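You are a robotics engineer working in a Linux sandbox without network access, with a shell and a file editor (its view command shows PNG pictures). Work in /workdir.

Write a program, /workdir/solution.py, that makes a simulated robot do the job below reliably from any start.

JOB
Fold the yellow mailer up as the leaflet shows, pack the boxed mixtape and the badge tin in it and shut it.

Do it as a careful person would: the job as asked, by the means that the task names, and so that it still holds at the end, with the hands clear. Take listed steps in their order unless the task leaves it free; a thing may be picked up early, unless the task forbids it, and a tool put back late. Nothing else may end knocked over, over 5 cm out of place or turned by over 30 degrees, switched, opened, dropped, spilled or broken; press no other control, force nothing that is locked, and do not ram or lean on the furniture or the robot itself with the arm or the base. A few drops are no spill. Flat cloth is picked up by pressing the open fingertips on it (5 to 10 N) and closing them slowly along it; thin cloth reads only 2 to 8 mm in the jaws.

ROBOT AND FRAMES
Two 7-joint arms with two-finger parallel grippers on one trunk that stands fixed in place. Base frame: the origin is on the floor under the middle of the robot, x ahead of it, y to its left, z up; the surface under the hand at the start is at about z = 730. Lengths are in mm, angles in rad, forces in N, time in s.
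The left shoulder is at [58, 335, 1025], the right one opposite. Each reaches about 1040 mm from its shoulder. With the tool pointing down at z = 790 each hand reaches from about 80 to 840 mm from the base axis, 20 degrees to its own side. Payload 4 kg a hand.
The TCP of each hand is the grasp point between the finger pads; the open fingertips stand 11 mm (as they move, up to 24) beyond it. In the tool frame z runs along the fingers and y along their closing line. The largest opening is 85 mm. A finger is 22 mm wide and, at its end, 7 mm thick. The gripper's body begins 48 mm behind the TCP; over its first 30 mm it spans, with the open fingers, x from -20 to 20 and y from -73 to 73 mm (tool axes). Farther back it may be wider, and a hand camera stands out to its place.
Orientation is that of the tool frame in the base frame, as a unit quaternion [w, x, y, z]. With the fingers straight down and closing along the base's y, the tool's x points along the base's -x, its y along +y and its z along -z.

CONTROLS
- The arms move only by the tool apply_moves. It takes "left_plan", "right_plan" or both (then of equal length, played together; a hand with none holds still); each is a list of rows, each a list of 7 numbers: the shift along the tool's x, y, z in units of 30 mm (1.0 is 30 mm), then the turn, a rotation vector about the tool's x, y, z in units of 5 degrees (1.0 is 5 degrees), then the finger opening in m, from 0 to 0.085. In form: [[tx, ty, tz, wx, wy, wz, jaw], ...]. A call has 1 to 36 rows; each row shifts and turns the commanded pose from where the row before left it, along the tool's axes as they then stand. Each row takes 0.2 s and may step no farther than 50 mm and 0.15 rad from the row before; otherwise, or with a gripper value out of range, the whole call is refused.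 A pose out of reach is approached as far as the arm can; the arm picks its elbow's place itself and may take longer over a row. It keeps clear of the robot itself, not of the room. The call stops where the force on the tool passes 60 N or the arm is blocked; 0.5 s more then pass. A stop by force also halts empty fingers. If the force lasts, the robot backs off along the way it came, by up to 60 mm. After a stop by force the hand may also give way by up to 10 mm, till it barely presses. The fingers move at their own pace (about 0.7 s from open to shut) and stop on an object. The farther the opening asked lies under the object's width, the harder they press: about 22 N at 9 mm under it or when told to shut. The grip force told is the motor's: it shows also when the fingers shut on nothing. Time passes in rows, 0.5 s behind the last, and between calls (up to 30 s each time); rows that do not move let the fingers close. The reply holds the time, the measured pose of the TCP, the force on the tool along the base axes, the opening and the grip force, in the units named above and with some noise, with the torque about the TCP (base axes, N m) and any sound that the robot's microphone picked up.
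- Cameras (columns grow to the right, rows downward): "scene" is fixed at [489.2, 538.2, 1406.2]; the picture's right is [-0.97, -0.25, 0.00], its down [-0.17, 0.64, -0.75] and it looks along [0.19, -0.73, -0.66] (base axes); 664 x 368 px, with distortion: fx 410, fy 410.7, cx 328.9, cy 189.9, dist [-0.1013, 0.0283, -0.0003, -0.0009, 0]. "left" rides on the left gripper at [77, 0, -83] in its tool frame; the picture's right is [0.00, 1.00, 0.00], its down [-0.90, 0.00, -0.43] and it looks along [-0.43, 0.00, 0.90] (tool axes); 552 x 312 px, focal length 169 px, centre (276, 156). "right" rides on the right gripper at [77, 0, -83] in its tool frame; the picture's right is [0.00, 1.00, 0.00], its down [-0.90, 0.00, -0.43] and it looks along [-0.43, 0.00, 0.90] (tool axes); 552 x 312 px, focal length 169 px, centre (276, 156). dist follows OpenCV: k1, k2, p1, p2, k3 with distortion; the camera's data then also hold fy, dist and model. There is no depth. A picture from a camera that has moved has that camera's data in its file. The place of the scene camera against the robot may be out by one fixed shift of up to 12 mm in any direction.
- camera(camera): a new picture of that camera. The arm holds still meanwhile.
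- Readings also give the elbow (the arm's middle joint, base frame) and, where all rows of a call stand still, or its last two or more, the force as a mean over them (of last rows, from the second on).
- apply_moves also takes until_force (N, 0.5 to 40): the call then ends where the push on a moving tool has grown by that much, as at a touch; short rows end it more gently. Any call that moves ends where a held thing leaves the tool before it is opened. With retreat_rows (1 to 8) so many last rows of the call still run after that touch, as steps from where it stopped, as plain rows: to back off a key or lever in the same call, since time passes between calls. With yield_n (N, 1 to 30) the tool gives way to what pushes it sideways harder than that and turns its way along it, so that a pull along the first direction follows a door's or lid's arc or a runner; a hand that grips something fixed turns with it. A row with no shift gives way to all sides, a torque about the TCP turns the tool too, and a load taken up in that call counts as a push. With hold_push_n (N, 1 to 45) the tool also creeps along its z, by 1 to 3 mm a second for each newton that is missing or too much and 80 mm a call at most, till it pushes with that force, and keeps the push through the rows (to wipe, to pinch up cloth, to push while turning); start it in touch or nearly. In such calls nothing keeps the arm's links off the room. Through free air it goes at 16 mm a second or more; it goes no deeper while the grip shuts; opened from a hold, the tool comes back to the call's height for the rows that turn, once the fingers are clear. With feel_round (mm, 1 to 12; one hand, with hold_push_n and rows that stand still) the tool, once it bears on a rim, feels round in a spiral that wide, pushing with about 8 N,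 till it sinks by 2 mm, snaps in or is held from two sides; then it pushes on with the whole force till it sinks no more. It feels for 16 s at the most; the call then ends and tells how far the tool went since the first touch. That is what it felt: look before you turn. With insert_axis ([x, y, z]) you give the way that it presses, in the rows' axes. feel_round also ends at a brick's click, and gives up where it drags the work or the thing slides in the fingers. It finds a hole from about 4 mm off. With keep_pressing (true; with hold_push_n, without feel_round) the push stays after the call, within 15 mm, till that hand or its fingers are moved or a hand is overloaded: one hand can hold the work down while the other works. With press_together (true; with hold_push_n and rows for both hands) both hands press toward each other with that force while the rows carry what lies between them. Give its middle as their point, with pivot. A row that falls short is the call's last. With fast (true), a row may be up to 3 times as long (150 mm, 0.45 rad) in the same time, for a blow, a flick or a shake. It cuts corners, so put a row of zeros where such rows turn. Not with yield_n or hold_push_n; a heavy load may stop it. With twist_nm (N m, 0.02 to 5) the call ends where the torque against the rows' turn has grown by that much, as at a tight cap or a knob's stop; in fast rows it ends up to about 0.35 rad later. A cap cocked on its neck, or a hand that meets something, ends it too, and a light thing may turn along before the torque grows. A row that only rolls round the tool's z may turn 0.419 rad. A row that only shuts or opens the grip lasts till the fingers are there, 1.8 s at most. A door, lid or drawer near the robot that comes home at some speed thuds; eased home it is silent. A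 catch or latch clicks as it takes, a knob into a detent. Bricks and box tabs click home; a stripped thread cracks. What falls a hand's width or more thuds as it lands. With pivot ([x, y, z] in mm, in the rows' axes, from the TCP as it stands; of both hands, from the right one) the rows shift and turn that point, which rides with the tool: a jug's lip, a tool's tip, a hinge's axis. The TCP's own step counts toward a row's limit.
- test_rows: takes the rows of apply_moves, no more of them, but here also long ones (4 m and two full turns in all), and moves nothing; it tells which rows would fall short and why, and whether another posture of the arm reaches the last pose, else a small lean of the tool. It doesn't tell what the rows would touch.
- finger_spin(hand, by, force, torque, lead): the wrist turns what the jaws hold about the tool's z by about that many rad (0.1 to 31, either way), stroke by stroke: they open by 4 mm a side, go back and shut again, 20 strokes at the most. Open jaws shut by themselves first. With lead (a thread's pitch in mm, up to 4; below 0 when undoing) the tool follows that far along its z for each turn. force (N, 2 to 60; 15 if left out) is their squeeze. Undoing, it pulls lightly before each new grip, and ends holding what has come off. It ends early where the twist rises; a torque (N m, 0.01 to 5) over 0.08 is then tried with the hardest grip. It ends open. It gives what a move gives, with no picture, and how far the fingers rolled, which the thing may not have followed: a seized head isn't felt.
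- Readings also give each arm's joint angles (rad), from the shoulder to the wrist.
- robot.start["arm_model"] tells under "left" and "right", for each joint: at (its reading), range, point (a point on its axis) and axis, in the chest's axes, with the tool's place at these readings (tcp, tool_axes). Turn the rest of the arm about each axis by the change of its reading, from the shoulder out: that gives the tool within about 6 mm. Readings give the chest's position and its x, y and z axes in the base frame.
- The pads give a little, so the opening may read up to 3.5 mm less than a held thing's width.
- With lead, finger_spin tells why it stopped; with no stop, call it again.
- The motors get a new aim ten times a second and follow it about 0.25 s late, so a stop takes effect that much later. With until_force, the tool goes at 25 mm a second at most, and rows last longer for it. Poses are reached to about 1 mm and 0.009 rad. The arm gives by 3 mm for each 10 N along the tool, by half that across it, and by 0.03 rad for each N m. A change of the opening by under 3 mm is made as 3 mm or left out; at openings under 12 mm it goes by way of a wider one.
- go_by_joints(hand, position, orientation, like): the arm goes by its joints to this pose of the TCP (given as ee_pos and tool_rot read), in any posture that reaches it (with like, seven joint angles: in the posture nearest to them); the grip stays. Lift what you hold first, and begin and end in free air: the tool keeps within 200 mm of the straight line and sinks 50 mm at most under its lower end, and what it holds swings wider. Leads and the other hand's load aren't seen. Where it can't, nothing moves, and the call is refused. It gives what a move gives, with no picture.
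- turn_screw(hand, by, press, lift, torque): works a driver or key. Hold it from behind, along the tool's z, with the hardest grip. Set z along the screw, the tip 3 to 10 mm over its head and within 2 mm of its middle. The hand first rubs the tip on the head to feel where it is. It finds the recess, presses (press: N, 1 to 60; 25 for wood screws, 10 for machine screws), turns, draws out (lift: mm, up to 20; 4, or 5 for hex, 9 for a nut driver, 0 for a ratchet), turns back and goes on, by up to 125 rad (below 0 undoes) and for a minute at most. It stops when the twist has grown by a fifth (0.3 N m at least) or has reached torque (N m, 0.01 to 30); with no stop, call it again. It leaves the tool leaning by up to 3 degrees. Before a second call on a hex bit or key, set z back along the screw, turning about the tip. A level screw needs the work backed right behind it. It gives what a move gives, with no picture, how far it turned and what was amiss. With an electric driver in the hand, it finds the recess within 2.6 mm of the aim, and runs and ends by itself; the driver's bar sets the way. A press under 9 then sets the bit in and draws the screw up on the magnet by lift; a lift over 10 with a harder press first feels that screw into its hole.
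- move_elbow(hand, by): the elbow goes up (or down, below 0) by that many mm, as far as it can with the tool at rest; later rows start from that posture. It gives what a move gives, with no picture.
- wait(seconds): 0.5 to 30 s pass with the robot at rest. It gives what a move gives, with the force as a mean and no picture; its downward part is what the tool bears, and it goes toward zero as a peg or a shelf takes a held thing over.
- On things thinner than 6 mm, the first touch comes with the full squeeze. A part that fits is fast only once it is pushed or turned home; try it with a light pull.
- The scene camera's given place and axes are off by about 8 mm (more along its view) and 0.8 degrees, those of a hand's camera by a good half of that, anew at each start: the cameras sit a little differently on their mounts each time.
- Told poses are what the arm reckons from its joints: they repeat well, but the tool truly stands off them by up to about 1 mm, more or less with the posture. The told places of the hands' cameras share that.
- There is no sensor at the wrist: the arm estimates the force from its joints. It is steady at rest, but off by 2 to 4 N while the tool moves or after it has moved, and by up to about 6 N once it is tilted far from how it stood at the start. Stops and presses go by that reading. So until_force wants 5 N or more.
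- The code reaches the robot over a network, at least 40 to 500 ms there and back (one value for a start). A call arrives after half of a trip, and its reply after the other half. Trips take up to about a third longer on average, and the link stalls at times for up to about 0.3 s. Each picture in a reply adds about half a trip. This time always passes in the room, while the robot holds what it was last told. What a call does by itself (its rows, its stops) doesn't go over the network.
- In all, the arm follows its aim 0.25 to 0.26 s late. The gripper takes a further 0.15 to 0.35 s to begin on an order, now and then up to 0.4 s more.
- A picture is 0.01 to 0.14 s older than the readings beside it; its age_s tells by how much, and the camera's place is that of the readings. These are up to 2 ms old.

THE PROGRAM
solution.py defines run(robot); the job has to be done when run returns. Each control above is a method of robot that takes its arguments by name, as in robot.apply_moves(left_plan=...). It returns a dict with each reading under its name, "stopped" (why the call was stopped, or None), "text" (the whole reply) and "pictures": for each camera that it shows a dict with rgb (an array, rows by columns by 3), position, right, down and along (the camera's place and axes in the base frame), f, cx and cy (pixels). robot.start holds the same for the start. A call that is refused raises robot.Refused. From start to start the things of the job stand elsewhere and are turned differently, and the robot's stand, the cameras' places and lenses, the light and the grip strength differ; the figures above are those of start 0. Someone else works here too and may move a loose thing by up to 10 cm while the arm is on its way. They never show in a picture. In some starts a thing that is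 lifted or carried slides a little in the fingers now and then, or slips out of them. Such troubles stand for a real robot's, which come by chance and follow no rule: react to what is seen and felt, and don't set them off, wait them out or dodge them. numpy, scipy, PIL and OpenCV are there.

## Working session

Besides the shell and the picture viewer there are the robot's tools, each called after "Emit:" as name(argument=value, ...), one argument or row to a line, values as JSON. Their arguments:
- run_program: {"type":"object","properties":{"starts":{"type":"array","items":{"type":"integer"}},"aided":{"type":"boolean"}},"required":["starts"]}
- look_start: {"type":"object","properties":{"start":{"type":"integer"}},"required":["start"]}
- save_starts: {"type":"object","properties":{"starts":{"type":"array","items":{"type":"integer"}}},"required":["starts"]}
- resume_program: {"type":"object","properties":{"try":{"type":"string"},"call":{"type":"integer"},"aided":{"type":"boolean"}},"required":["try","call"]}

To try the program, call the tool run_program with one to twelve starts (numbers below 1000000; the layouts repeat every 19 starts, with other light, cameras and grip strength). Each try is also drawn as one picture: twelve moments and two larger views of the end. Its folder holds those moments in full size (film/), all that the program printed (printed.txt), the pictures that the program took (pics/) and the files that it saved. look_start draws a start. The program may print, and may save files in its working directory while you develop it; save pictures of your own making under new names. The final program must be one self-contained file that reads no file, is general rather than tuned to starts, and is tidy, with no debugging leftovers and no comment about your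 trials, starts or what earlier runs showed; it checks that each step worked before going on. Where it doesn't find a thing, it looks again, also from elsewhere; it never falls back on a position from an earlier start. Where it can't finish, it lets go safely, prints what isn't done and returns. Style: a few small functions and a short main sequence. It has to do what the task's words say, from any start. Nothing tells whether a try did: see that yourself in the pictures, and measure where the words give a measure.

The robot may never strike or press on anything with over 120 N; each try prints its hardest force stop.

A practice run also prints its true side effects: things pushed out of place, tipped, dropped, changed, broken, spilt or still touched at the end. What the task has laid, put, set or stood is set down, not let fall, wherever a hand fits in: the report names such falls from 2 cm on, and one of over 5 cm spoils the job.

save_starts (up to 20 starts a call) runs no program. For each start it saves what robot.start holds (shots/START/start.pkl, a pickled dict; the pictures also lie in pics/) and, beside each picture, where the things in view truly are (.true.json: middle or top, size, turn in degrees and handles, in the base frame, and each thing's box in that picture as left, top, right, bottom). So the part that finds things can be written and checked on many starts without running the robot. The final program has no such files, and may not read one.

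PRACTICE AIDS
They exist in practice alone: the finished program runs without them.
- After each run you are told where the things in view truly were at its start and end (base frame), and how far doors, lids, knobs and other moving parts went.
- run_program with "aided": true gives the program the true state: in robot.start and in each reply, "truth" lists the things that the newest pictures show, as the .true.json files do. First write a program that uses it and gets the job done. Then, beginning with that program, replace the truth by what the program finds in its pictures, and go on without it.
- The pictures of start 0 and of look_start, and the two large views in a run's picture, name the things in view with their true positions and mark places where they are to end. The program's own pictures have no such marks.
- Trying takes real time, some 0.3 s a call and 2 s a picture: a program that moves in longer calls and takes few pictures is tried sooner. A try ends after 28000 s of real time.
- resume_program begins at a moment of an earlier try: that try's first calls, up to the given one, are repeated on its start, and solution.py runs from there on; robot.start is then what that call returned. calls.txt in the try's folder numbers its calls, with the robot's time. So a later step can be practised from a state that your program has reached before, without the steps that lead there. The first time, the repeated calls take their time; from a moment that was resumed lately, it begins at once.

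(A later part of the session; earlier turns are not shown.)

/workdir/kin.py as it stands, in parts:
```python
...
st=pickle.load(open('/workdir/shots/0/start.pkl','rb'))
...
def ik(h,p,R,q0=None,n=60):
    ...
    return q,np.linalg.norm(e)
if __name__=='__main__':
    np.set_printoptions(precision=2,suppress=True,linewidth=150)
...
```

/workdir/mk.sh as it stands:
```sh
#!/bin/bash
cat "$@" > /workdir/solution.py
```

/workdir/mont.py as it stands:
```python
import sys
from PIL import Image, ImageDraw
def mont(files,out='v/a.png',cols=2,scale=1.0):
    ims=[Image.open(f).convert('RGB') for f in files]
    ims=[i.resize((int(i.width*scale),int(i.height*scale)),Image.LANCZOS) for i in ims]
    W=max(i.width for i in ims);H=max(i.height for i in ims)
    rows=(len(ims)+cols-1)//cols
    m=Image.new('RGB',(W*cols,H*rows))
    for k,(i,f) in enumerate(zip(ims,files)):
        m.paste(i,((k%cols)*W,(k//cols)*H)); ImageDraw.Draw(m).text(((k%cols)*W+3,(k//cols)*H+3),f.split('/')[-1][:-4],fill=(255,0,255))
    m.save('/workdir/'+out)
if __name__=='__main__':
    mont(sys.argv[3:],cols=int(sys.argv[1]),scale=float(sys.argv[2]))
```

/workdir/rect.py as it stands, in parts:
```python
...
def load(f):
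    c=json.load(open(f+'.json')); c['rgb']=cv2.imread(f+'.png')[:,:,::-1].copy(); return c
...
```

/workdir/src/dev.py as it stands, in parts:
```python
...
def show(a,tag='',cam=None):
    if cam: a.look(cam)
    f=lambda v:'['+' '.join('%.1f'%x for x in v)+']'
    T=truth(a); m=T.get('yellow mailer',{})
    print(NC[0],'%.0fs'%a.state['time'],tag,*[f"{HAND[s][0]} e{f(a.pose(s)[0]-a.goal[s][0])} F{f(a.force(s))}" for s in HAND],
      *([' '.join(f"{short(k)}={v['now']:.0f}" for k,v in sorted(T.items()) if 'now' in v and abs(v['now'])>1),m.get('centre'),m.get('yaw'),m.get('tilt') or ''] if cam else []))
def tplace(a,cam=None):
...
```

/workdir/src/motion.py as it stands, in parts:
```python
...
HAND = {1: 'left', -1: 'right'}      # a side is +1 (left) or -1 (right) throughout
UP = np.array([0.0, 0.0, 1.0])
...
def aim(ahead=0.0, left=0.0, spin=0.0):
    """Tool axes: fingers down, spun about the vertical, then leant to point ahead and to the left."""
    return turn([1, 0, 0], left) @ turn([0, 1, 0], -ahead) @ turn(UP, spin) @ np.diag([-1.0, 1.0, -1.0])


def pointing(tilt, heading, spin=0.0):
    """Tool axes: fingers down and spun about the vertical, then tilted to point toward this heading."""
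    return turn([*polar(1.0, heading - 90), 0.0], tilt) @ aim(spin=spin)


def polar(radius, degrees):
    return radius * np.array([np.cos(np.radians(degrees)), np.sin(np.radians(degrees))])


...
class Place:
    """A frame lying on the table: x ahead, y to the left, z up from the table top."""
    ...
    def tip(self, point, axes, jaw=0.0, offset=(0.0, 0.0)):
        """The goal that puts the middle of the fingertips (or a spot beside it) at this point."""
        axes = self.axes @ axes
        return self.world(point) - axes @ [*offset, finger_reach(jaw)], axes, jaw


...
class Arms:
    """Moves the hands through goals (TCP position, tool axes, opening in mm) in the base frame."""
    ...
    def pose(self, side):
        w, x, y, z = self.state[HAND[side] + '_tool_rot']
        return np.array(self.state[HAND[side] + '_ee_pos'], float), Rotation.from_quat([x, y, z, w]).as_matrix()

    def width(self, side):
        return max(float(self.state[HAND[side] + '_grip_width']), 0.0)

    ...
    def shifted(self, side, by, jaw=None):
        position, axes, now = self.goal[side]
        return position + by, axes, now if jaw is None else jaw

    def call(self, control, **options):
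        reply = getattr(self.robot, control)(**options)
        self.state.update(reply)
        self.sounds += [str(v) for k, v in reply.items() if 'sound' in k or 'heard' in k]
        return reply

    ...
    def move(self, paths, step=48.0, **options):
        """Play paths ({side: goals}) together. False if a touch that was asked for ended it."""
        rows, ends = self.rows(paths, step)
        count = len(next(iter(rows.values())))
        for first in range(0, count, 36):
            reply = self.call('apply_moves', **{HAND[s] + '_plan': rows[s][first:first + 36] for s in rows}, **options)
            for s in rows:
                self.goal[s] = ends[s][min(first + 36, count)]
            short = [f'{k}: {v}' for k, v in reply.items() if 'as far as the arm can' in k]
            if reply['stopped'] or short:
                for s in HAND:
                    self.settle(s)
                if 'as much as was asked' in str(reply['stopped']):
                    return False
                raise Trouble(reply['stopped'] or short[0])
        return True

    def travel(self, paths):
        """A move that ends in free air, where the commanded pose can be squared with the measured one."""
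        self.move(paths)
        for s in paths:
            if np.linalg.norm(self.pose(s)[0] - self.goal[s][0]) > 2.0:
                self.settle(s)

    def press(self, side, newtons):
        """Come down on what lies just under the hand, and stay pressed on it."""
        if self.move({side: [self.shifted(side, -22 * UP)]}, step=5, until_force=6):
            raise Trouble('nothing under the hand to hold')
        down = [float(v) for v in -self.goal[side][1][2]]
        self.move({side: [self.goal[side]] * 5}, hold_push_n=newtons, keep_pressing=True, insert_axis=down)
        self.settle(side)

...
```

View /workdir/v/a.png

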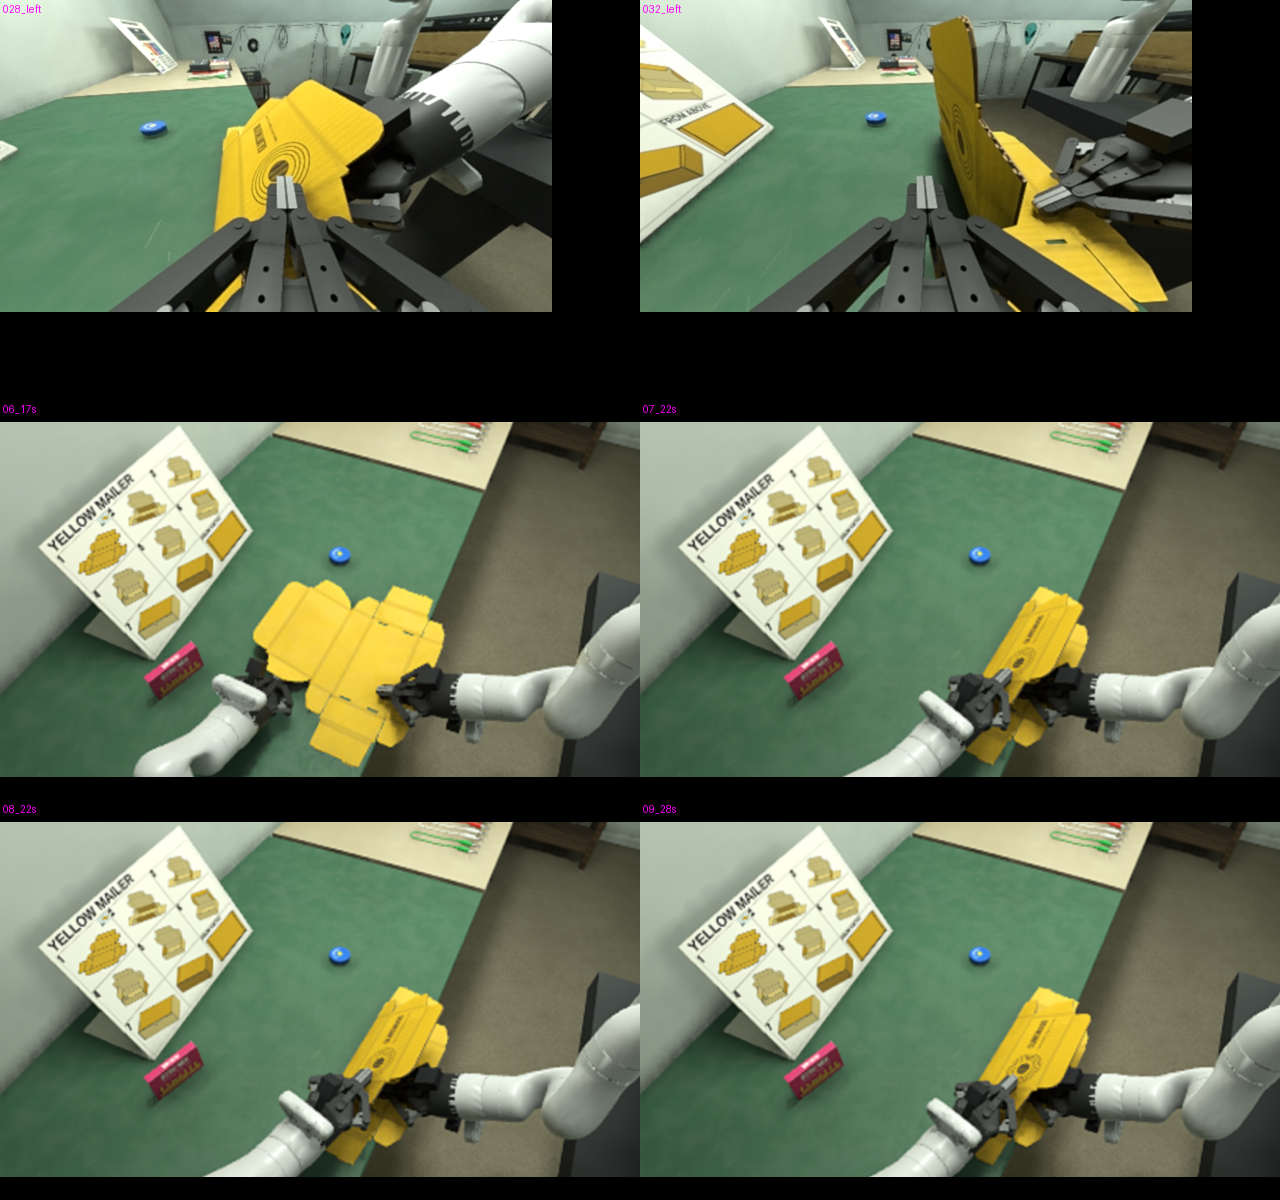

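```bash
cd /workdir; cat > src/fold.py <<'E'


# ---------------------------------------------------------------- folding

UPPER, LOWER = (-11, 0), (11, 0)       # the fingertips' corners away from and toward the hand's camera


def blend(value, start, end, first, last):
    """Goes from first to last as value goes from start to end."""
    return first + (last - first) * float(np.clip((value - start) / (end - start), 0, 1))


def inward(side, tilt, ahead=0.0):
    """Tool axes that point from this side toward the middle (and so many degrees ahead), the camera on top."""
    return pointing(tilt, -side * (90 - ahead), side * (90 + ahead))


def slide_blank(arms, box, goal):
    """Cage the flat blank by two corners between an ear and a side flap, and slide it."""
    ends = {s: 1 if s * box.yaw > 0 else -1 for s in HAND}

    def corner(place, side, gap, height):
        return place.tip((ends[side] * (62 + gap), side * (158.5 + gap), height), aim())
    arms.travel({s: [corner(box, s, 7, 90), corner(box, s, 7, 10)] for s in HAND})
    arms.move({s: [corner(box, s, 7, 0.3), corner(box, s, 0, 0.3)] for s in HAND}, step=10)
    arms.move({s: [corner(goal, s, 0, 0.3)] for s in HAND}, step=15)
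    arms.travel({s: [corner(goal, s, 5, 1), corner(goal, s, 5, 70)] for s in HAND})


def fold_back_wall(arms, box):
    """Rock the blank on the table's edge to get a finger under the lid, then sweep the lid over."""
    rock, hold, under = aim(ahead=45), aim(ahead=67), inward(1, 62)
    arms.travel({-1: [box.tip((-90, 40, 70), rock, 0, LOWER), box.tip((-90, 40, 10), rock, 0, LOWER)],
                 1: [box.tip((155, 150, 70), under), box.tip((155, 150, 12), under)]})
    arms.move({-1: [box.tip((-88, 40, -17), rock, 0, LOWER)]}, step=10)
    arms.move({1: [box.tip((155, 102, 12), under)]})
    show(arms,'under','left')
    arms.travel({-1: [box.tip((-90, 40, 20), rock, 0, LOWER), box.tip((-8, 50, 18), hold, 0, LOWER)]})
    arms.press(-1, 22)
    show(arms,'held','left')

    def behind(angle):
        x, z = polar(blend(angle, 90, 140, 105, 85), angle) + polar(14, angle - 90)
        return box.tip((52.5 + x, blend(angle, 15, 50, 102, 75), z),
                       inward(1, blend(angle, 15, 50, 62, 80), blend(angle, 40, 90, 0, -15)))
    arms.move({1: [behind(a) for a in range(20, 151, 10)]})
    arms.call('wait', seconds=4)
    show(arms,'lid over','left')
    arms.travel({1: [behind(a) for a in range(135, 59, -15)] + [box.tip((130, 175, 100), inward(1, 70))]})
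    show(arms,'lid rest','left')


def fold_front_wall(arms, box):
    """Come under the overhanging front wall and fold it far over."""
    hold, under = aim(left=-20), aim(ahead=50)
    arms.travel({-1: [arms.shifted(-1, 25 * UP), box.tip((-110, -25, 40), under, 0, UPPER)]})
    arms.travel({1: [box.tip((30, 200, 110), hold), box.tip((5, 22, 60), hold), box.tip((5, 22, 16), hold)],
                 -1: [box.tip((-110, -25, 0), under, 0, UPPER), box.tip((-110, -25, -20), under, 0, UPPER)]})
    arms.press(1, 32)
    show(arms,'held')

    def outside(angle):
        x, z = polar(blend(angle, 40, 90, 36, 42), 180 - angle) + polar(1.5, 270 - angle)
        return box.tip((x - 52.5, -25, z + 1.5), aim(ahead=blend(angle, 80, 140, 50, 25)), 0, UPPER)
    arms.move({-1: [box.tip((-84, -25, -20), under, 0, UPPER)] + [outside(a) for a in range(5, 156, 15)]})
    arms.call('wait', seconds=4)
    show(arms,'front over','right')
    arms.travel({-1: [outside(a) for a in range(135, 59, -25)]})
    show(arms,'front rest','right')


def fold_ears(arms, box, side):
    """Sweep each ear of this side round its corner till it nearly lies on its wall."""
    axes = aim(left=-36 * side)
    for end in (-1, 1):
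        def spot(out, within, height=18):
            return box.tip((end * (56 - within), side * (100 + out), height), axes)
        sweep = [spot(40, 8), spot(28, 22), spot(8, 28), spot(-12, 32), spot(-24, 30), spot(-30, 22)]
        arms.move({side: [spot(70, -22, 45), spot(70, -22), spot(41, -20)] + sweep + [sweep[-1]] * 5})
        show(arms,'ear over',HAND[side])
        arms.travel({side: [spot(-24, 30), spot(-5, 36), spot(25, 50), spot(70, 40, 30)]})
        show(arms,'ear rest',HAND[side])


def hold_floor(arms, box, side):
    axes = inward(side, 35)
    arms.travel({side: [box.tip((-8, side * 190, 100), axes), box.tip((-8, side * 35, 80), axes),
                        box.tip((-8, side * 35, 18), axes)]})
    arms.press(side, 28)


def leave_floor(arms, box, side):
    position, axes, _ = arms.goal[side]
    arms.travel({side: [arms.shifted(side, 75 * UP), arms.shifted(side, 90 * UP + box.axes[:, 1] * side * 170)]})


def roll_side(arms, box, side):
    under = inward(side, 55, 35)

    def spot(x, y, z, axes, corner):
        return box.tip((x, side * y, z), axes, 0, (corner, 0))

    def rising(angle):
        y, z = polar(88, angle) + polar(1.5, angle - 90)
        return spot(blend(angle, 18, 45, -33, -10), 103.2 + y, 1.5 + z, inward(side, 55, blend(angle, 18, 60, 35, 0)), 11)

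    def rolling(angle):
        y, z = polar(blend(angle, 180, 230, 40, 36), angle) + polar(blend(angle, 90, 180, 3, 2), angle - 90)
        tilt = min(55, max(180 - angle, blend(angle, 180, 240, 0, -10)))
        return spot(-10, blend(angle, 120, 250, 103.2, 96.2) + y, 50.5 + z, inward(side, tilt), blend(angle, 180, 215, 11, -11))
    arms.travel({side: [spot(-75, 235, 70, under, 11), spot(-65, 228, -14, under, 11)]})
    arms.move({side: [spot(-39, 190, -14, under, 11), spot(-38, 189, 22, under, 11)]})
    show(arms,'lifted',HAND[side])
    arms.move({side: [rising(a) for a in range(18, 91, 12)]})
    show(arms,'up',HAND[side])
    for lo,hi in ((105,135),(150,180),(195,225),(240,255),(270,270),(278,278),(286,286)):
        arms.move({side: [rolling(a) for a in range(lo, hi+1, 15)]})
        show(arms,'roll %d'%hi,HAND[side])
    arms.travel({side: [rolling(250), spot(-10, 70, 110, inward(side, 10), 0)]})
    show(arms,'free',HAND[side])
E
cat > t4.py <<'E'
def run(robot):
    a=Arms(robot); M=tplace(a)
    slide_blank(a,M,Place(509,0,730,0)); M=tplace(a,'left'); show(a,'slid')
    fold_back_wall(a,M); M=tplace(a)
    fold_front_wall(a,M); M=tplace(a)
    fold_ears(a,M,-1); M=tplace(a)
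E
./mk.sh src/motion.py src/dev.py src/fold.py t4.py
```

```text
(no output)
```

Emit:
run_program(
  starts=[4],
  aided=true,
)

```text
start 4: the program ran to its end; ended at 60 s after 35 calls; force stops 0; side effects: tape mailer is still touched; picture: runs/018_start4/film.png
truly, at the start (base frame, mm): yellow mailer middle [619.0, -1.0, 731.0], turned -93.0 degrees; boxed mixtape middle [876.0, 204.0, 764.0], turned -106.0 degrees; yellow mailer inside top [623.0, -2.0, 733.0], turned -93.0 degrees; badge tin middle [735.0, -231.0, 740.0], turned -75.0 degrees; yellow mailer left front ear middle [549.0, 125.0, 731.0], turned to -0.0 degrees (shut 90.0, open 0.0); yellow mailer right front ear middle [538.0, -120.0, 731.0], turned to -0.0 degrees (shut 90.0, open 0.0); yellow mailer left inner wall middle [627.0, 182.0, 731.0], turned to 0.0 degrees (shut 90.0, open 0.0); yellow mailer left wall top middle [626.0, 154.0, 731.0], turned to 0.0 degrees (shut 90.0, open 0.0); yellow mailer right inner wall middle [610.0, -184.0, 731.0], turned to 0.0 degrees (shut 90.0, open 0.0); yellow mailer left outer wall middle [624.0, 127.0, 731.0], turned to 0.0 degrees (shut 90.0, open 0.0); yellow mailer right wall top middle [612.0, -157.0, 731.0], turned to 0.0 degrees (shut 90.0, open 0.0); yellow mailer right outer wall middle [613.0, -129.0, 731.0], turned to 0.0 degrees (shut 90.0, open 0.0); yellow mailer front wall middle [542.0, 2.0, 731.0], turned to 0.0 degrees (shut 90.0, open 0.0); yellow mailer left back ear middle [700.0, 118.0, 731.0], turned to 0.0 degrees (shut 90.0, open 0.0); yellow mailer right back ear middle [689.0, -127.0, 731.0], turned to 0.0 degrees (shut 90.0, open 0.0); yellow mailer back wall middle [696.0, -5.0, 731.0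], turned to -0.0 degrees (shut 90.0, open 0.0)
truly, at the end (base frame, mm): yellow mailer middle [525.0, -6.0, 731.0], turned -98.0 degrees; boxed mixtape middle [876.0, 204.0, 764.0], turned -106.0 degrees; yellow mailer inside top [529.0, -7.0, 733.0], turned -98.0 degrees; badge tin middle [735.0, -231.0, 740.0], turned -75.0 degrees; yellow mailer right inner wall middle [500.0, -188.0, 732.0], turned to 0.4 degrees (shut 90.0, open 0.0); yellow mailer right wall top middle [504.0, -161.0, 732.0], turned to 0.5 degrees (shut 90.0, open 0.0); yellow mailer back wall middle [588.0, -15.0, 754.0], turned to 63.7 degrees (shut 90.0, open 0.0); yellow mailer front wall middle [466.0, 2.0, 755.0], turned to 74.8 degrees (shut 90.0, open 0.0); yellow mailer right outer wall middle [507.0, -133.0, 732.0], turned to 0.1 degrees (shut 90.0, open 0.0); yellow mailer right back ear middle [553.0, -113.0, 762.0], turned to 84.2 degrees (shut 90.0, open 0.0); yellow mailer left outer wall middle [542.0, 121.0, 732.0], turned to 0.1 degrees (shut 90.0, open 0.0); yellow mailer right front ear middle [475.0, -102.0, 760.0], turned to 87.0 degrees (shut 90.0, open 0.0); yellow mailer left back ear middle [603.0, 107.0, 752.0], turned to 0.0 degrees (shut 90.0, open 0.0); yellow mailer left front ear middle [482.0, 123.0, 754.0], turned to -3.0 degrees (shut 90.0, open 0.0); yellow mailer lid middle [620.0, -19.0, 821.0], turned to 0.6 degrees (shut 90.0, open 0.0); yellow mailer right lid wing middle [606.0, -128.0, 822.0], turned to 0.0 degrees (shut 90.0, open 0.0)
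truly, parts that move: yellow mailer left front ear turns from 90 (shut) to 0 (open) degrees: -0 at the start, -15.9 to 1.4 on the way, -3 at the end; yellow mailer right front ear turns from 90 (shut) to 0 (open) degrees: -0 at the start, -15.9 to 162.3 on the way, 87 at the end; yellow mailer left inner wall turns from 90 (shut) to 0 (open) degrees: 0 at the start, 0 to 0 on the way, -0 at the end; yellow mailer left wall top turns from 90 (shut) to 0 (open) degrees: 0 at the start, -0.1 to 0 on the way, -0.1 at the end; yellow mailer right inner wall turns from 90 (shut) to 0 (open) degrees: 0 at the start, 0 to 0.4 on the way, 0.4 at the end; yellow mailer left outer wall turns from 90 (shut) to 0 (open) degrees: 0 at the start, -0.5 to 0.6 on the way, 0.1 at the end; yellow mailer right wall top turns from 90 (shut) to 0 (open) degrees: 0 at the start, 0 to 0.5 on the way, 0.5 at the end; yellow mailer right outer wall turns from 90 (shut) to 0 (open) degrees: 0 at the start, 0 to 0.8 on the way, 0.1 at the end
5 6s slid l e[-0.8 0.4 -0.4] F[-0.8 0.4 -0.8] r e[-0.4 0.0 0.1] F[-1.2 -0.6 -2.0]
9 13s under l e[0.8 1.3 -0.4] F[0.4 -1.0 -0.7] r e[-3.2 2.1 6.8] F[-8.2 -3.5 15.1] front=-3 [533.0, 1.0, 780.0] -95.0 44
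13 17s held l e[-0.2 0.1 0.4] F[1.5 2.0 -0.6] r e[0.0 0.0 0.0] F[-7.6 -5.6 21.7] back=8 front=-1 Lwing=9 lid=5 [521.0, -4.0, 731.0] -97.0 
16 25s lid over l e[1.8 -0.3 4.7] F[6.0 -0.9 7.7] r e[1.2 0.3 -0.4] F[-5.5 -4.1 23.1] back=127 front=-1 LFe=1 Lwing=4 lid=8 [521.0, -4.0, 731.0] -99.0 
18 28s lid rest l e[-0.2 0.3 0.6] F[1.7 0.3 0.2] r e[1.3 0.4 -0.2] F[-4.7 -4.3 21.8] back=70 front=-1 LFe=1 Lwing=3 lid=1 [521.0, -4.0, 731.0] -99.0 
22 37s held l e[0.0 0.0 0.0] F[-8.5 8.5 32.9] r e[-0.5 0.1 0.3] F[1.1 -0.8 -1.1]
25 45s front over l e[2.7 -1.7 -0.2] F[-4.0 4.4 30.4] r e[-0.9 0.9 7.8] F[-7.0 -0.5 8.4] back=68 front=142 LFe=-16 Lwing=3 RFe=-16 [524.0, -6.0, 731.0] -98.0 
27 47s front rest l e[2.8 -1.8 -0.2] F[-4.0 4.4 30.6] r e[-0.5 -0.0 0.4] F[1.2 -0.6 -0.1] back=68 front=82 LFe=-3 Lwing=3 RFe=-3 [525.0, -6.0, 731.0] -98.0 
29 52s ear over l e[2.9 -1.9 -0.2] F[-3.9 4.2 30.4] r e[-0.4 -0.1 0.1] F[1.4 0.2 0.5] back=68 front=75 LFe=-3 RFe=162 [525.0, -6.0, 731.0] -98.0 
31 54s ear rest l e[3.0 -2.0 -0.2] F[-3.8 4.1 30.3] r e[0.5 0.8 -0.0] F[-0.9 0.7 -0.1] back=68 front=75 LFe=-3 RFe=87 [525.0, -6.0, 731.0] -98.0 
33 58s ear over l e[3.0 -1.9 -0.1] F[-4.2 3.7 31.8] r e[-0.1 0.7 0.1] F[-1.7 0.0 -0.2] back=64 front=75 LFe=-3 RBe=157 RFe=87 [525.0, -6.0, 731.0] -98.0 
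35 60s ear rest l e[3.0 -1.9 -0.1] F[-3.9 3.9 31.7] r e[0.3 -0.2 -0.3] F[0.7 0.4 0.0] back=64 front=75 LFe=-3 RBe=84 RFe=87 [525.0, -6.0, 731.0] -98.0
```

```bash
cd /workdir; ls runs/018_start4/pics/*.png runs/018_start4/film; head -8 runs/018_start4/calls.txt;  python3 mont.py 2 0.9 $(ls runs/018_start4/pics/*.png | sed -n 4,5p) $(ls runs/018_start4/film/* | head -4)
```

```text
runs/018_start4/pics/000_left.png
runs/018_start4/pics/000_right.png
runs/018_start4/pics/000_scene.png
runs/018_start4/pics/006_left.png
runs/018_start4/pics/011_left.png
runs/018_start4/pics/016_left.png
runs/018_start4/pics/020_left.png
runs/018_start4/pics/022_left.png
runs/018_start4/pics/031_right.png
runs/018_start4/pics/034_right.png
runs/018_start4/pics/037_right.png
runs/018_start4/pics/039_right.png
runs/018_start4/pics/042_right.png
runs/018_start4/pics/044_right.png

runs/018_start4/film:
00_0s.png
01_5s.png
02_11s.png
03_17s.png
04_25s.png
05_34s.png
06_34s.png
07_40s.png
08_47s.png
09_52s.png
10_58s.png
11_60s.png
1 2.3 s apply_moves
2 3.2 s apply_moves
3 5.4 s apply_moves
4 6.5 s apply_moves
5 6.6 s camera
6 10.0 s apply_moves
7 11.2 s apply_moves
8 12.7 s apply_moves
```

View /workdir/v/a.png

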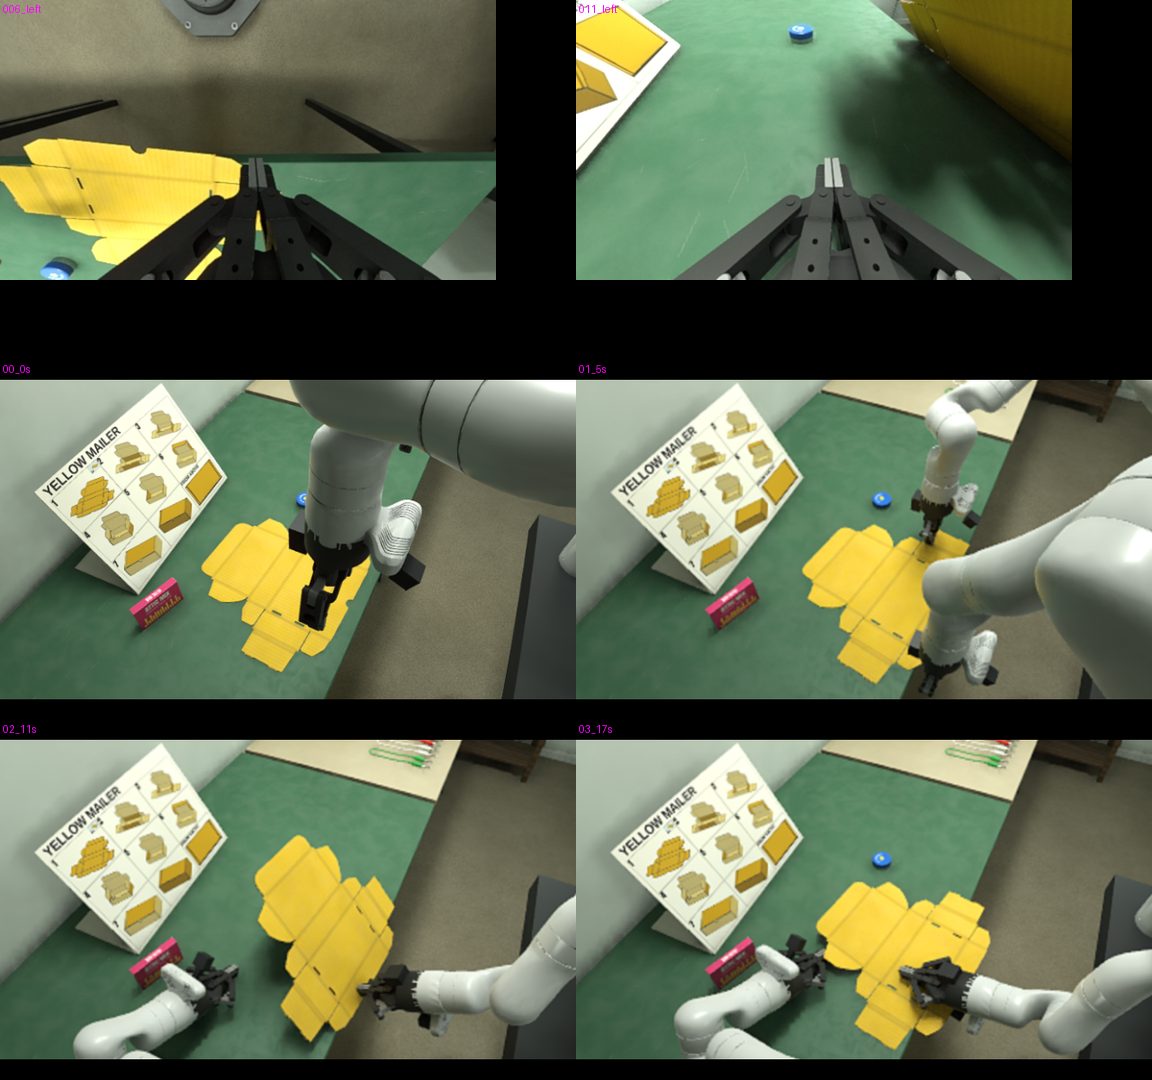

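```bash
cd /workdir; cat > t5.py <<'E'
def run(robot):
    a=Arms(robot); M=tplace(a)
    leave_floor(a,M,1); hold_floor(a,M,1); show(a,'held')
    roll_side(a,M,-1)
E
./mk.sh src/motion.py src/dev.py src/fold.py t5.py; tail -2 runs/018_start4/calls.txt
```

```text
34 59.5 s apply_moves
35 59.6 s camera
```

Emit:
resume_program(
  try="runs/018_start4",
  call=35,
  aided=true,
)

```text
start 4: the program crashed; ended at 74 s after 5 calls; force stops 0; side effects: tape mailer is still touched; picture: runs/019_start4/film.png
truly, at the start (base frame, mm): yellow mailer middle [619.0, -1.0, 731.0], turned -93.0 degrees; boxed mixtape middle [876.0, 204.0, 764.0], turned -106.0 degrees; yellow mailer inside top [623.0, -2.0, 733.0], turned -93.0 degrees; badge tin middle [735.0, -231.0, 740.0], turned -75.0 degrees; yellow mailer left front ear middle [549.0, 125.0, 731.0], turned to -0.0 degrees (shut 90.0, open 0.0); yellow mailer right front ear middle [538.0, -120.0, 731.0], turned to -0.0 degrees (shut 90.0, open 0.0); yellow mailer left inner wall middle [627.0, 182.0, 731.0], turned to 0.0 degrees (shut 90.0, open 0.0); yellow mailer left wall top middle [626.0, 154.0, 731.0], turned to 0.0 degrees (shut 90.0, open 0.0); yellow mailer right inner wall middle [610.0, -184.0, 731.0], turned to 0.0 degrees (shut 90.0, open 0.0); yellow mailer left outer wall middle [624.0, 127.0, 731.0], turned to 0.0 degrees (shut 90.0, open 0.0); yellow mailer right wall top middle [612.0, -157.0, 731.0], turned to 0.0 degrees (shut 90.0, open 0.0); yellow mailer right outer wall middle [613.0, -129.0, 731.0], turned to 0.0 degrees (shut 90.0, open 0.0); yellow mailer front wall middle [542.0, 2.0, 731.0], turned to 0.0 degrees (shut 90.0, open 0.0); yellow mailer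 left back ear middle [700.0, 118.0, 731.0], turned to 0.0 degrees (shut 90.0, open 0.0); yellow mailer right back ear middle [689.0, -127.0, 731.0], turned to 0.0 degrees (shut 90.0, open 0.0); yellow mailer back wall middle [696.0, -5.0, 731.0], turned to -0.0 degrees (shut 90.0, open 0.0)
truly, at the end (base frame, mm): yellow mailer middle [525.0, -6.0, 731.0], turned -98.0 degrees; boxed mixtape middle [876.0, 204.0, 764.0], turned -106.0 degrees; yellow mailer inside top [529.0, -7.0, 733.0], turned -98.0 degrees; badge tin middle [735.0, -231.0, 740.0], turned -75.0 degrees; yellow mailer front wall middle [466.0, 2.0, 755.0], turned to 74.8 degrees (shut 90.0, open 0.0); yellow mailer left outer wall middle [542.0, 121.0, 732.0], turned to 0.1 degrees (shut 90.0, open 0.0); yellow mailer back wall middle [588.0, -15.0, 754.0], turned to 63.7 degrees (shut 90.0, open 0.0); yellow mailer left front ear middle [482.0, 123.0, 754.0], turned to -3.0 degrees (shut 90.0, open 0.0); yellow mailer left back ear middle [603.0, 107.0, 752.0], turned to 0.0 degrees (shut 90.0, open 0.0); yellow mailer left wall top middle [546.0, 148.0, 732.0], turned to -0.1 degrees (shut 90.0, open 0.0); yellow mailer right inner wall middle [500.0, -188.0, 732.0], turned to 0.4 degrees (shut 90.0, open 0.0); yellow mailer lid middle [620.0, -19.0, 821.0], turned to 0.6 degrees (shut 90.0, open 0.0); yellow mailer left inner wall middle [549.0, 175.0, 732.0], turned to -0.0 degrees (shut 90.0, open 0.0); yellow mailer left lid wing middle [634.0, 89.0, 823.0], turned to 3.3 degrees (shut 90.0, open 0.0); yellow mailer right wall top middle [504.0, -161.0, 732.0], turned to 0.5 degrees (shut 90.0, open 0.0); yellow mailer right front ear middle [475.0, -102.0, 760.0], turned to 87.0 degrees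 (shut 90.0, open 0.0)
truly, parts that move: yellow mailer left front ear turns from 90 (shut) to 0 (open) degrees: -0 at the start, -15.9 to 1.4 on the way, -3 at the end; yellow mailer right front ear turns from 90 (shut) to 0 (open) degrees: -0 at the start, -15.9 to 162.3 on the way, 87 at the end; yellow mailer left inner wall turns from 90 (shut) to 0 (open) degrees: 0 at the start, 0 to 0 on the way, -0 at the end; yellow mailer left wall top turns from 90 (shut) to 0 (open) degrees: 0 at the start, -0.1 to 0 on the way, -0.1 at the end; yellow mailer right inner wall turns from 90 (shut) to 0 (open) degrees: 0 at the start, 0 to 0.4 on the way, 0.4 at the end; yellow mailer left outer wall turns from 90 (shut) to 0 (open) degrees: 0 at the start, -0.5 to 0.6 on the way, 0.1 at the end; yellow mailer right wall top turns from 90 (shut) to 0 (open) degrees: 0 at the start, 0 to 0.5 on the way, 0.5 at the end; yellow mailer right outer wall turns from 90 (shut) to 0 (open) degrees: 0 at the start, 0 to 0.8 on the way, 0.1 at the end
4 70s held l e[0.0 0.0 0.0] F[-5.2 5.4 28.1] r e[-0.4 0.1 0.3] F[0.2 -0.1 0.7]
  note 5 [('right hand out of reach, approached as far as the arm can', 'row 14 (row 14: joint 4 at its end (1 is at the shoulder); short by 6.0 mm and 0.07 rad)')]
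Traceback (most recent call last):
  File "solution.py", line 301, in run
    roll_side(a,M,-1)
    ~~~~~~~~~^^^^^^^^
  File "solution.py", line 288, in roll_side
    arms.travel({side: [spot(-75, 235, 70, under, 11), spot(-65, 228, -14, under, 11)]})
    ~~~~~~~~~~~^^^^^^^^^^^^^^^^^^^^^^^^^^^^^^^^^^^^^^^^^^^^^^^^^^^^^^^^^^^^^^^^^^^^^^^^^
  File "solution.py", line 131, in travel
    self.move(paths)
    ~~~~~~~~~^^^^^^^
  File "solution.py", line 126, in move
    raise Trouble(reply['stopped'] or short[0])
<run_path>.Trouble: right hand out of reach, approached as far as the arm can: row 14 (row 14: joint 4 at its end (1 is at the shoulder); short by 6.0 mm and 0.07 rad)
```

```bash
cd /workdir; cat > fake.py <<'E'
"""kinematic dry run: reach, joint limits, hand-hand and hand-table clearance"""
import sys,pickle,numpy as np,importlib
from scipy.spatial import cKDTree
from scipy.spatial.transform import Rotation as Rot
import kin
def reach(j): return np.sqrt(57.5**2-(j/2-5.5)**2)-33
def cloud(j):
    P=[]; r=reach(j)
    for s in np.r_[np.arange(0,190,4.)]:
        y=np.interp(s,[0,8,48,85,100,125,190],[7,11,31.5,61,55,37.5,42])+j/2*np.interp(s,[0,48,85,100],[1,1,0.3,0])
        x=11 if s<37 else 19.5 if s<100 else 37.5
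        ys=np.linspace(-y,y,int(y/2.5)+2); xs=np.linspace(-x,x,int(x/2.5)+2)
        if s>=115: pts=[(y*np.cos(t),y*np.sin(t)) for t in np.linspace(0,6.28,40)]
        else: pts=[(a,b) for a in(-x,x) for b in ys]+[(a,b) for a in xs for b in(-y,y)]
        P+=[(a,b,r-s) for a,b in pts if s>55 or abs(b)>=j/2-0.1]
    box=lambda xs,ys,zs:[(a,b,c) for a in np.linspace(*xs,8) for b in np.linspace(*ys,8) for c in np.linspace(*zs,5)]
    P+=box((64,90),(-13,13),(-108,-83))+box((-60,-35),(-20,20),(-142,-108))+box((35,80),(-47,47),(-165,-140))
    P+=[(45*np.cos(t),45*np.sin(t),z) for t in np.linspace(0,6.28,24) for z in np.arange(-340,-170,12)]
    return np.array(P)
class Fake:
    class Refused(Exception): pass
    def __init__(s,start=4,edge=484):
        s.start=pickle.load(open(f'shots/{start}/start.pkl','rb')); s.st=dict(s.start); s.n=0; s.edge=edge; s.P={}; s.q={}; s.j={}
        for h in('left','right'):
            w,x,y,z=s.st[h+'_tool_rot']; s.P[h]=(np.array(s.st[h+'_ee_pos']),Rot.from_quat([x,y,z,w]).as_matrix()); s.q[h]=np.array(s.st[h+'_joint angles']); s.j[h]=85.
    def pts(s,h): return cloud(s.j[h])@s.P[h][1].T+s.P[h][0]
    def reply(s,stopped=None):
        for h in s.P:
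            x,y,z,w=Rot.from_matrix(s.P[h][1]).as_quat(); s.st.update({h+'_ee_pos':list(s.P[h][0]),h+'_tool_rot':[w,x,y,z],h+'_grip_width':s.j[h]})
        s.st['stopped']=stopped; return dict(s.st)
    def apply_moves(s,left_plan=None,right_plan=None,**o):
        s.n+=1; plans={h:p for h,p in(('left',left_plan),('right',right_plan)) if p}; W={}; stop=None
        def warn(k,v,f=min): W[k]=f(W.get(k,v),v)
        N=len(next(iter(plans.values()))); s.st['time']+=0.2*N+0.7
        for i in range(N):
            for h,pl in plans.items():
                r=np.array(pl[i]); p,R=s.P[h]; s.P[h]=(p+R@r[:3]*30,R@Rot.from_rotvec(np.radians(r[3:6]*5)).as_matrix()); s.j[h]=r[6]*1000
                p,R=s.P[h]; d=np.linalg.norm(p-309*R[:,2]-[58,335 if h=='left' else -335,1025])
                if d<258: warn(h+' near',d)
                if d>722: warn(h+' far',d,max)
                s.q[h],e=kin.ik(h,p,R,s.q[h],25)
                if e>5e-3: warn(h+' ik',e*1000,max)
                c=s.pts(h); z=c[c[:,0]>s.edge][:,2]
                if len(z) and z.min()<732: warn(h+' table',z.min()-730)
                if 'until_force' in o and c[:,2].min()<733: stop='as much as was asked'
            if np.linalg.norm(s.P['left'][0]-s.P['right'][0])<450:
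                d=cKDTree(s.pts('left')).query(s.pts('right'),distance_upper_bound=25)[0].min()
                if d<25: warn('hands',d)
            if stop: break
        if W:
            import traceback; f=[x for x in traceback.extract_stack() if x.name not in('move','travel','call','_dcall','apply_moves','press')][-1]
            print(s.n,f.name,f.lineno,{k:round(float(v),1) for k,v in W.items()})
        return s.reply(stop)
    def wait(s,seconds): s.st['time']+=seconds; return s.reply()
    def camera(s,camera): return s.reply()
if __name__=='__main__':
    sys.path.insert(0,'.'); S=importlib.import_module('solution'); S.show=lambda *a,**k:None; S.Arms.call=S._call
    F=Fake(); a=S.Arms(F); M=S.Place(509,0,730,0); g=dict(vars(S),a=a,M=M,F=F); exec(sys.argv[1],g); print('time',F.st['time'],'calls',F.n)
E
sed -i 's/spot(-75, 235, 70, under, 11), spot(-65, 228, -14, under, 11)/spot(-52, 226, 60, under, 11), spot(-52, 222, -14, under, 11)/' src/fold.py
./mk.sh src/motion.py src/dev.py src/fold.py t5.py
python3 fake.py "
slide_blank(a,Place(619,0,730,-3),M); fold_back_wall(a,M); fold_front_wall(a,M); fold_ears(a,M,-1); leave_floor(a,M,1); hold_floor(a,M,-1); fold_ears(a,M,1); roll_side(a,M,1); leave_floor(a,M,-1);hold_floor(a,M,1); roll_side(a,M,-1)"
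```

```text
2 slide_blank 202 {'left table': 0.3, 'right table': 0.3}
3 slide_blank 203 {'left table': 0.3, 'right table': 0.3}
4 slide_blank 204 {'right table': 1.0}
11 fold_back_wall 223 {'hands': 8.8}
15 fold_front_wall 236 {'left table': 0.4}
16 fold_front_wall 236 {'left table': 0.4}
17 fold_front_wall 242 {'hands': 1.1}
18 fold_front_wall 245 {'hands': 11.3}
35 roll_side 294 {'hands': 9.6}
36 roll_side 294 {'hands': 1.8}
37 roll_side 294 {'hands': 1.3}
38 roll_side 294 {'hands': 6.2}
39 roll_side 294 {'hands': 10.1}
40 roll_side 294 {'hands': 14.5}
41 roll_side 296 {'hands': 0.7}
42 leave_floor 271 {'hands': 24.1}
50 roll_side 294 {'hands': 9.6}
51 roll_side 294 {'hands': 1.8}
52 roll_side 294 {'hands': 1.3}
53 roll_side 294 {'hands': 6.2}
54 roll_side 294 {'hands': 10.1}
55 roll_side 294 {'hands': 14.5}
56 roll_side 296 {'hands': 0.7}
time 119.60000000000004 calls 56
```

```bash
cd /workdir; python3 - <<'E'
s=open('src/fold.py').read()
s=s.replace('''    axes = inward(side, 35)
    arms.travel({side: [box.tip((-8, side * 190, 100), axes), box.tip((-8, side * 35, 80), axes),
                        box.tip((-8, side * 35, 18), axes)]})
    arms.press(side, 28)''','''    axes = aim(left=-14 * side)
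    arms.travel({side: [box.tip((5, side * 190, 90), axes), box.tip((5, side * 36, 80), axes),
                        box.tip((5, side * 36, 14), axes)]})
    arms.press(side, 30)''')
s=s.replace("blend(angle, 180, 240, 0, -10)","0")
s=s.replace("-25,","-35,")
s=s.replace("aim(left=-20)","aim(left=-14)").replace("(5, 22, 60)","(5, 36, 60)").replace("(5, 22, 16)","(5, 36, 14)")
s=s.replace("spot(-10, 70, 110, inward(side, 10), 0)","spot(-10, 78, 75, inward(side, 10), 0), spot(-10, 150, 90, inward(side, 20), 0)")
s=s.replace("[rolling(250), spot","[rolling(258), spot")
open('src/fold.py','w').write(s)
E
./mk.sh src/motion.py src/dev.py src/fold.py t5.py
python3 fake.py "
slide_blank(a,Place(619,0,730,-3),M); fold_back_wall(a,M); fold_front_wall(a,M); fold_ears(a,M,-1); leave_floor(a,M,1); hold_floor(a,M,-1); fold_ears(a,M,1); roll_side(a,M,1); leave_floor(a,M,-1);hold_floor(a,M,1); roll_side(a,M,-1)"
```

```text
2 slide_blank 202 {'left table': 0.3, 'right table': 0.3}
3 slide_blank 203 {'left table': 0.3, 'right table': 0.3}
4 slide_blank 204 {'right table': 1.0}
11 fold_back_wall 223 {'hands': 8.8}
15 fold_front_wall 236 {'left table': -0.9}
16 fold_front_wall 236 {'left table': -0.9}
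17 fold_front_wall 242 {'hands': 2.8}
18 fold_front_wall 245 {'hands': 18.4}
25 hold_floor 266 {'right table': -0.9}
26 hold_floor 266 {'right table': -0.9}
35 roll_side 294 {'hands': 13.1}
36 roll_side 294 {'hands': 1.3}
37 roll_side 294 {'hands': 1.8}
38 roll_side 294 {'hands': 8.3}
39 roll_side 294 {'hands': 11.5}
40 roll_side 294 {'hands': 15.2}
41 roll_side 296 {'hands': 4.2}
44 hold_floor 266 {'left table': -0.9}
45 hold_floor 266 {'left table': -0.9}
50 roll_side 294 {'hands': 13.1}
51 roll_side 294 {'hands': 1.4}
52 roll_side 294 {'hands': 1.8}
53 roll_side 294 {'hands': 8.3}
54 roll_side 294 {'hands': 11.5}
55 roll_side 294 {'hands': 15.2}
56 roll_side 296 {'hands': 4.2}
time 122.00000000000004 calls 56
```

Emit:
resume_program(
  try="runs/018_start4",
  call=35,
  aided=true,
)

```text
start 4: the program crashed; ended at 71 s after 5 calls; force stops 0; side effects: tape mailer is still touched; picture: runs/020_start4/film.png
truly, at the start (base frame, mm): yellow mailer middle [619.0, -1.0, 731.0], turned -93.0 degrees; boxed mixtape middle [876.0, 204.0, 764.0], turned -106.0 degrees; yellow mailer inside top [623.0, -2.0, 733.0], turned -93.0 degrees; badge tin middle [735.0, -231.0, 740.0], turned -75.0 degrees; yellow mailer left front ear middle [549.0, 125.0, 731.0], turned to -0.0 degrees (shut 90.0, open 0.0); yellow mailer right front ear middle [538.0, -120.0, 731.0], turned to -0.0 degrees (shut 90.0, open 0.0); yellow mailer left inner wall middle [627.0, 182.0, 731.0], turned to 0.0 degrees (shut 90.0, open 0.0); yellow mailer left wall top middle [626.0, 154.0, 731.0], turned to 0.0 degrees (shut 90.0, open 0.0); yellow mailer right inner wall middle [610.0, -184.0, 731.0], turned to 0.0 degrees (shut 90.0, open 0.0); yellow mailer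 left outer wall middle [624.0, 127.0, 731.0], turned to 0.0 degrees (shut 90.0, open 0.0); yellow mailer right wall top middle [612.0, -157.0, 731.0], turned to 0.0 degrees (shut 90.0, open 0.0); yellow mailer right outer wall middle [613.0, -129.0, 731.0], turned to 0.0 degrees (shut 90.0, open 0.0); yellow mailer front wall middle [542.0, 2.0, 731.0], turned to 0.0 degrees (shut 90.0, open 0.0); yellow mailer left back ear middle [700.0, 118.0, 731.0], turned to 0.0 degrees (shut 90.0, open 0.0); yellow mailer right back ear middle [689.0, -127.0, 731.0], turned to 0.0 degrees (shut 90.0, open 0.0); yellow mailer back wall middle [696.0, -5.0, 731.0], turned to -0.0 degrees (shut 90.0, open 0.0)
truly, at the end (base frame, mm): yellow mailer middle [525.0, -7.0, 731.0], turned -98.0 degrees; boxed mixtape middle [876.0, 204.0, 764.0], turned -106.0 degrees; yellow mailer inside top [529.0, -7.0, 733.0], turned -98.0 degrees; badge tin middle [735.0, -231.0, 740.0], turned -75.0 degrees; yellow mailer back wall middle [588.0, -15.0, 754.0], turned to 63.7 degrees (shut 90.0, open 0.0); yellow mailer front wall middle [467.0, 1.0, 755.0], turned to 74.8 degrees (shut 90.0, open 0.0); yellow mailer left outer wall middle [543.0, 120.0, 732.0], turned to 0.1 degrees (shut 90.0, open 0.0); yellow mailer left back ear middle [604.0, 106.0, 752.0], turned to 0.0 degrees (shut 90.0, open 0.0); yellow mailer left front ear middle [483.0, 123.0, 754.0], turned to -3.0 degrees (shut 90.0, open 0.0); yellow mailer right inner wall middle [501.0, -188.0, 732.0], turned to 0.4 degrees (shut 90.0, open 0.0); yellow mailer left wall top middle [546.0, 148.0, 732.0], turned to -0.1 degrees (shut 90.0, open 0.0); yellow mailer lid middle [621.0, -20.0, 821.0], turned to 0.6 degrees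 (shut 90.0, open 0.0); yellow mailer right wall top middle [504.0, -161.0, 732.0], turned to 0.5 degrees (shut 90.0, open 0.0); yellow mailer left lid wing middle [635.0, 89.0, 823.0], turned to 3.3 degrees (shut 90.0, open 0.0); yellow mailer left inner wall middle [550.0, 175.0, 732.0], turned to -0.0 degrees (shut 90.0, open 0.0); yellow mailer right outer wall middle [508.0, -134.0, 732.0], turned to 0.1 degrees (shut 90.0, open 0.0)
truly, parts that move: yellow mailer left front ear turns from 90 (shut) to 0 (open) degrees: -0 at the start, -3 to -0 on the way, -3 at the end; yellow mailer right front ear turns from 90 (shut) to 0 (open) degrees: -0 at the start, -0 to 87 on the way, 87 at the end; yellow mailer left inner wall turns from 90 (shut) to 0 (open) degrees: 0 at the start, 0 to 0 on the way, -0 at the end; yellow mailer left wall top turns from 90 (shut) to 0 (open) degrees: 0 at the start, -0.1 to 0 on the way, -0.1 at the end; yellow mailer right inner wall turns from 90 (shut) to 0 (open) degrees: 0 at the start, 0 to 0.4 on the way, 0.4 at the end; yellow mailer left outer wall turns from 90 (shut) to 0 (open) degrees: 0 at the start, 0 to 0.1 on the way, 0.1 at the end; yellow mailer right wall top turns from 90 (shut) to 0 (open) degrees: 0 at the start, 0 to 0.5 on the way, 0.5 at the end; yellow mailer right outer wall turns from 90 (shut) to 0 (open) degrees: 0 at the start, 0 to 0.1 on the way, 0.1 at the end
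4 67s held l e[0.0 0.0 0.0] F[-7.0 5.0 29.4] r e[-0.4 0.1 0.3] F[0.1 0.3 0.7]
  note 5 [('right hand out of reach, approached as far as the arm can', 'row 15 (row 15: joint 4 at its end (1 is at the shoulder); short by 5.0 mm and 0.07 rad)')]
Traceback (most recent call last):
  File "solution.py", line 301, in run
    roll_side(a,M,-1)
    ~~~~~~~~~^^^^^^^^
  File "solution.py", line 288, in roll_side
    arms.travel({side: [spot(-52, 226, 60, under, 11), spot(-52, 222, -14, under, 11)]})
    ~~~~~~~~~~~^^^^^^^^^^^^^^^^^^^^^^^^^^^^^^^^^^^^^^^^^^^^^^^^^^^^^^^^^^^^^^^^^^^^^^^^^
  File "solution.py", line 131, in travel
    self.move(paths)
    ~~~~~~~~~^^^^^^^
  File "solution.py", line 126, in move
    raise Trouble(reply['stopped'] or short[0])
<run_path>.Trouble: right hand out of reach, approached as far as the arm can: row 15 (row 15: joint 4 at its end (1 is at the shoulder); short by 5.0 mm and 0.07 rad)
```

```bash
cd /workdir; python3 - <<'E'
s=open('src/fold.py').read()
s=s.replace("under = inward(side, 55, 35)","under = inward(side, 50, 28)")
s=s.replace("spot(-52, 226, 60, under, 11), spot(-52, 222, -14, under, 11)","spot(-30, 226, 60, under, 11), spot(-48, 222, 22, under, 11), spot(-48, 220, -10, under, 11)")
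s=s.replace("spot(-39, 190, -14, under, 11), spot(-38, 189, 22, under, 11)","spot(-42, 190, -10, under, 11), spot(-40, 189, 22, under, 11)")
s=s.replace("inward(side, 55, blend(angle, 18, 60, 35, 0))","inward(side, 50, blend(angle, 18, 60, 28, 0))").replace("min(55, max(180","min(50, max(180")
s=s.replace("box.tip((5, side * 36, 14), axes)]})\n    arms.press(side, 30)","box.tip((8, side * 42, 14), axes)]})\n    arms.press(side, 30)")
s=s.replace("axes = aim(left=-14 * side)","axes = aim(left=-12 * side)")
s=s.replace("return spot(-10, blend","return spot(-16, blend").replace("-33, -10)","-36, -16)").replace("spot(-10,","spot(-16,")
open('src/fold.py','w').write(s)
E
./mk.sh src/motion.py src/dev.py src/fold.py t5.py
python3 fake.py "
M=Place(525,-6,730,-8); hold_floor(a,M,1);a.travel({-1:[M.tip((16,-170,30),aim(left=36))]}); roll_side(a,M,-1)"
```

```text
2 hold_floor 266 {'left table': -0.7}
3 hold_floor 266 {'left table': -0.7}
9 roll_side 294 {'hands': 11.3}
10 roll_side 294 {'hands': 1.5}
11 roll_side 294 {'hands': 4.6}
12 roll_side 294 {'hands': 10.2}
13 roll_side 294 {'hands': 13.7}
14 roll_side 294 {'hands': 17.5}
15 roll_side 296 {'hands': 6.2}
time 25.299999999999997 calls 15
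```

```bash
cd /workdir; python3 - <<'E'
s=open('src/fold.py').read()
s=s.replace("max(180 - angle, 0)","max(180 - angle, blend(angle, 225, 260, 12, 0))").replace("180, 230, 40, 36","180, 230, 38, 33")
open('src/fold.py','w').write(s)
E
./mk.sh src/motion.py src/dev.py src/fold.py t5.py
python3 fake.py "
M=Place(525,-6,730,-8); hold_floor(a,M,1);a.travel({-1:[M.tip((16,-170,30),aim(left=36))]}); roll_side(a,M,-1)"
```

```text
2 hold_floor 266 {'left table': -0.7}
3 hold_floor 266 {'left table': -0.7}
11 roll_side 294 {'hands': 12.1}
12 roll_side 294 {'hands': 12.3}
13 roll_side 294 {'hands': 15.4}
14 roll_side 294 {'hands': 19.2}
15 roll_side 296 {'hands': 10.2}
time 25.099999999999998 calls 15
```

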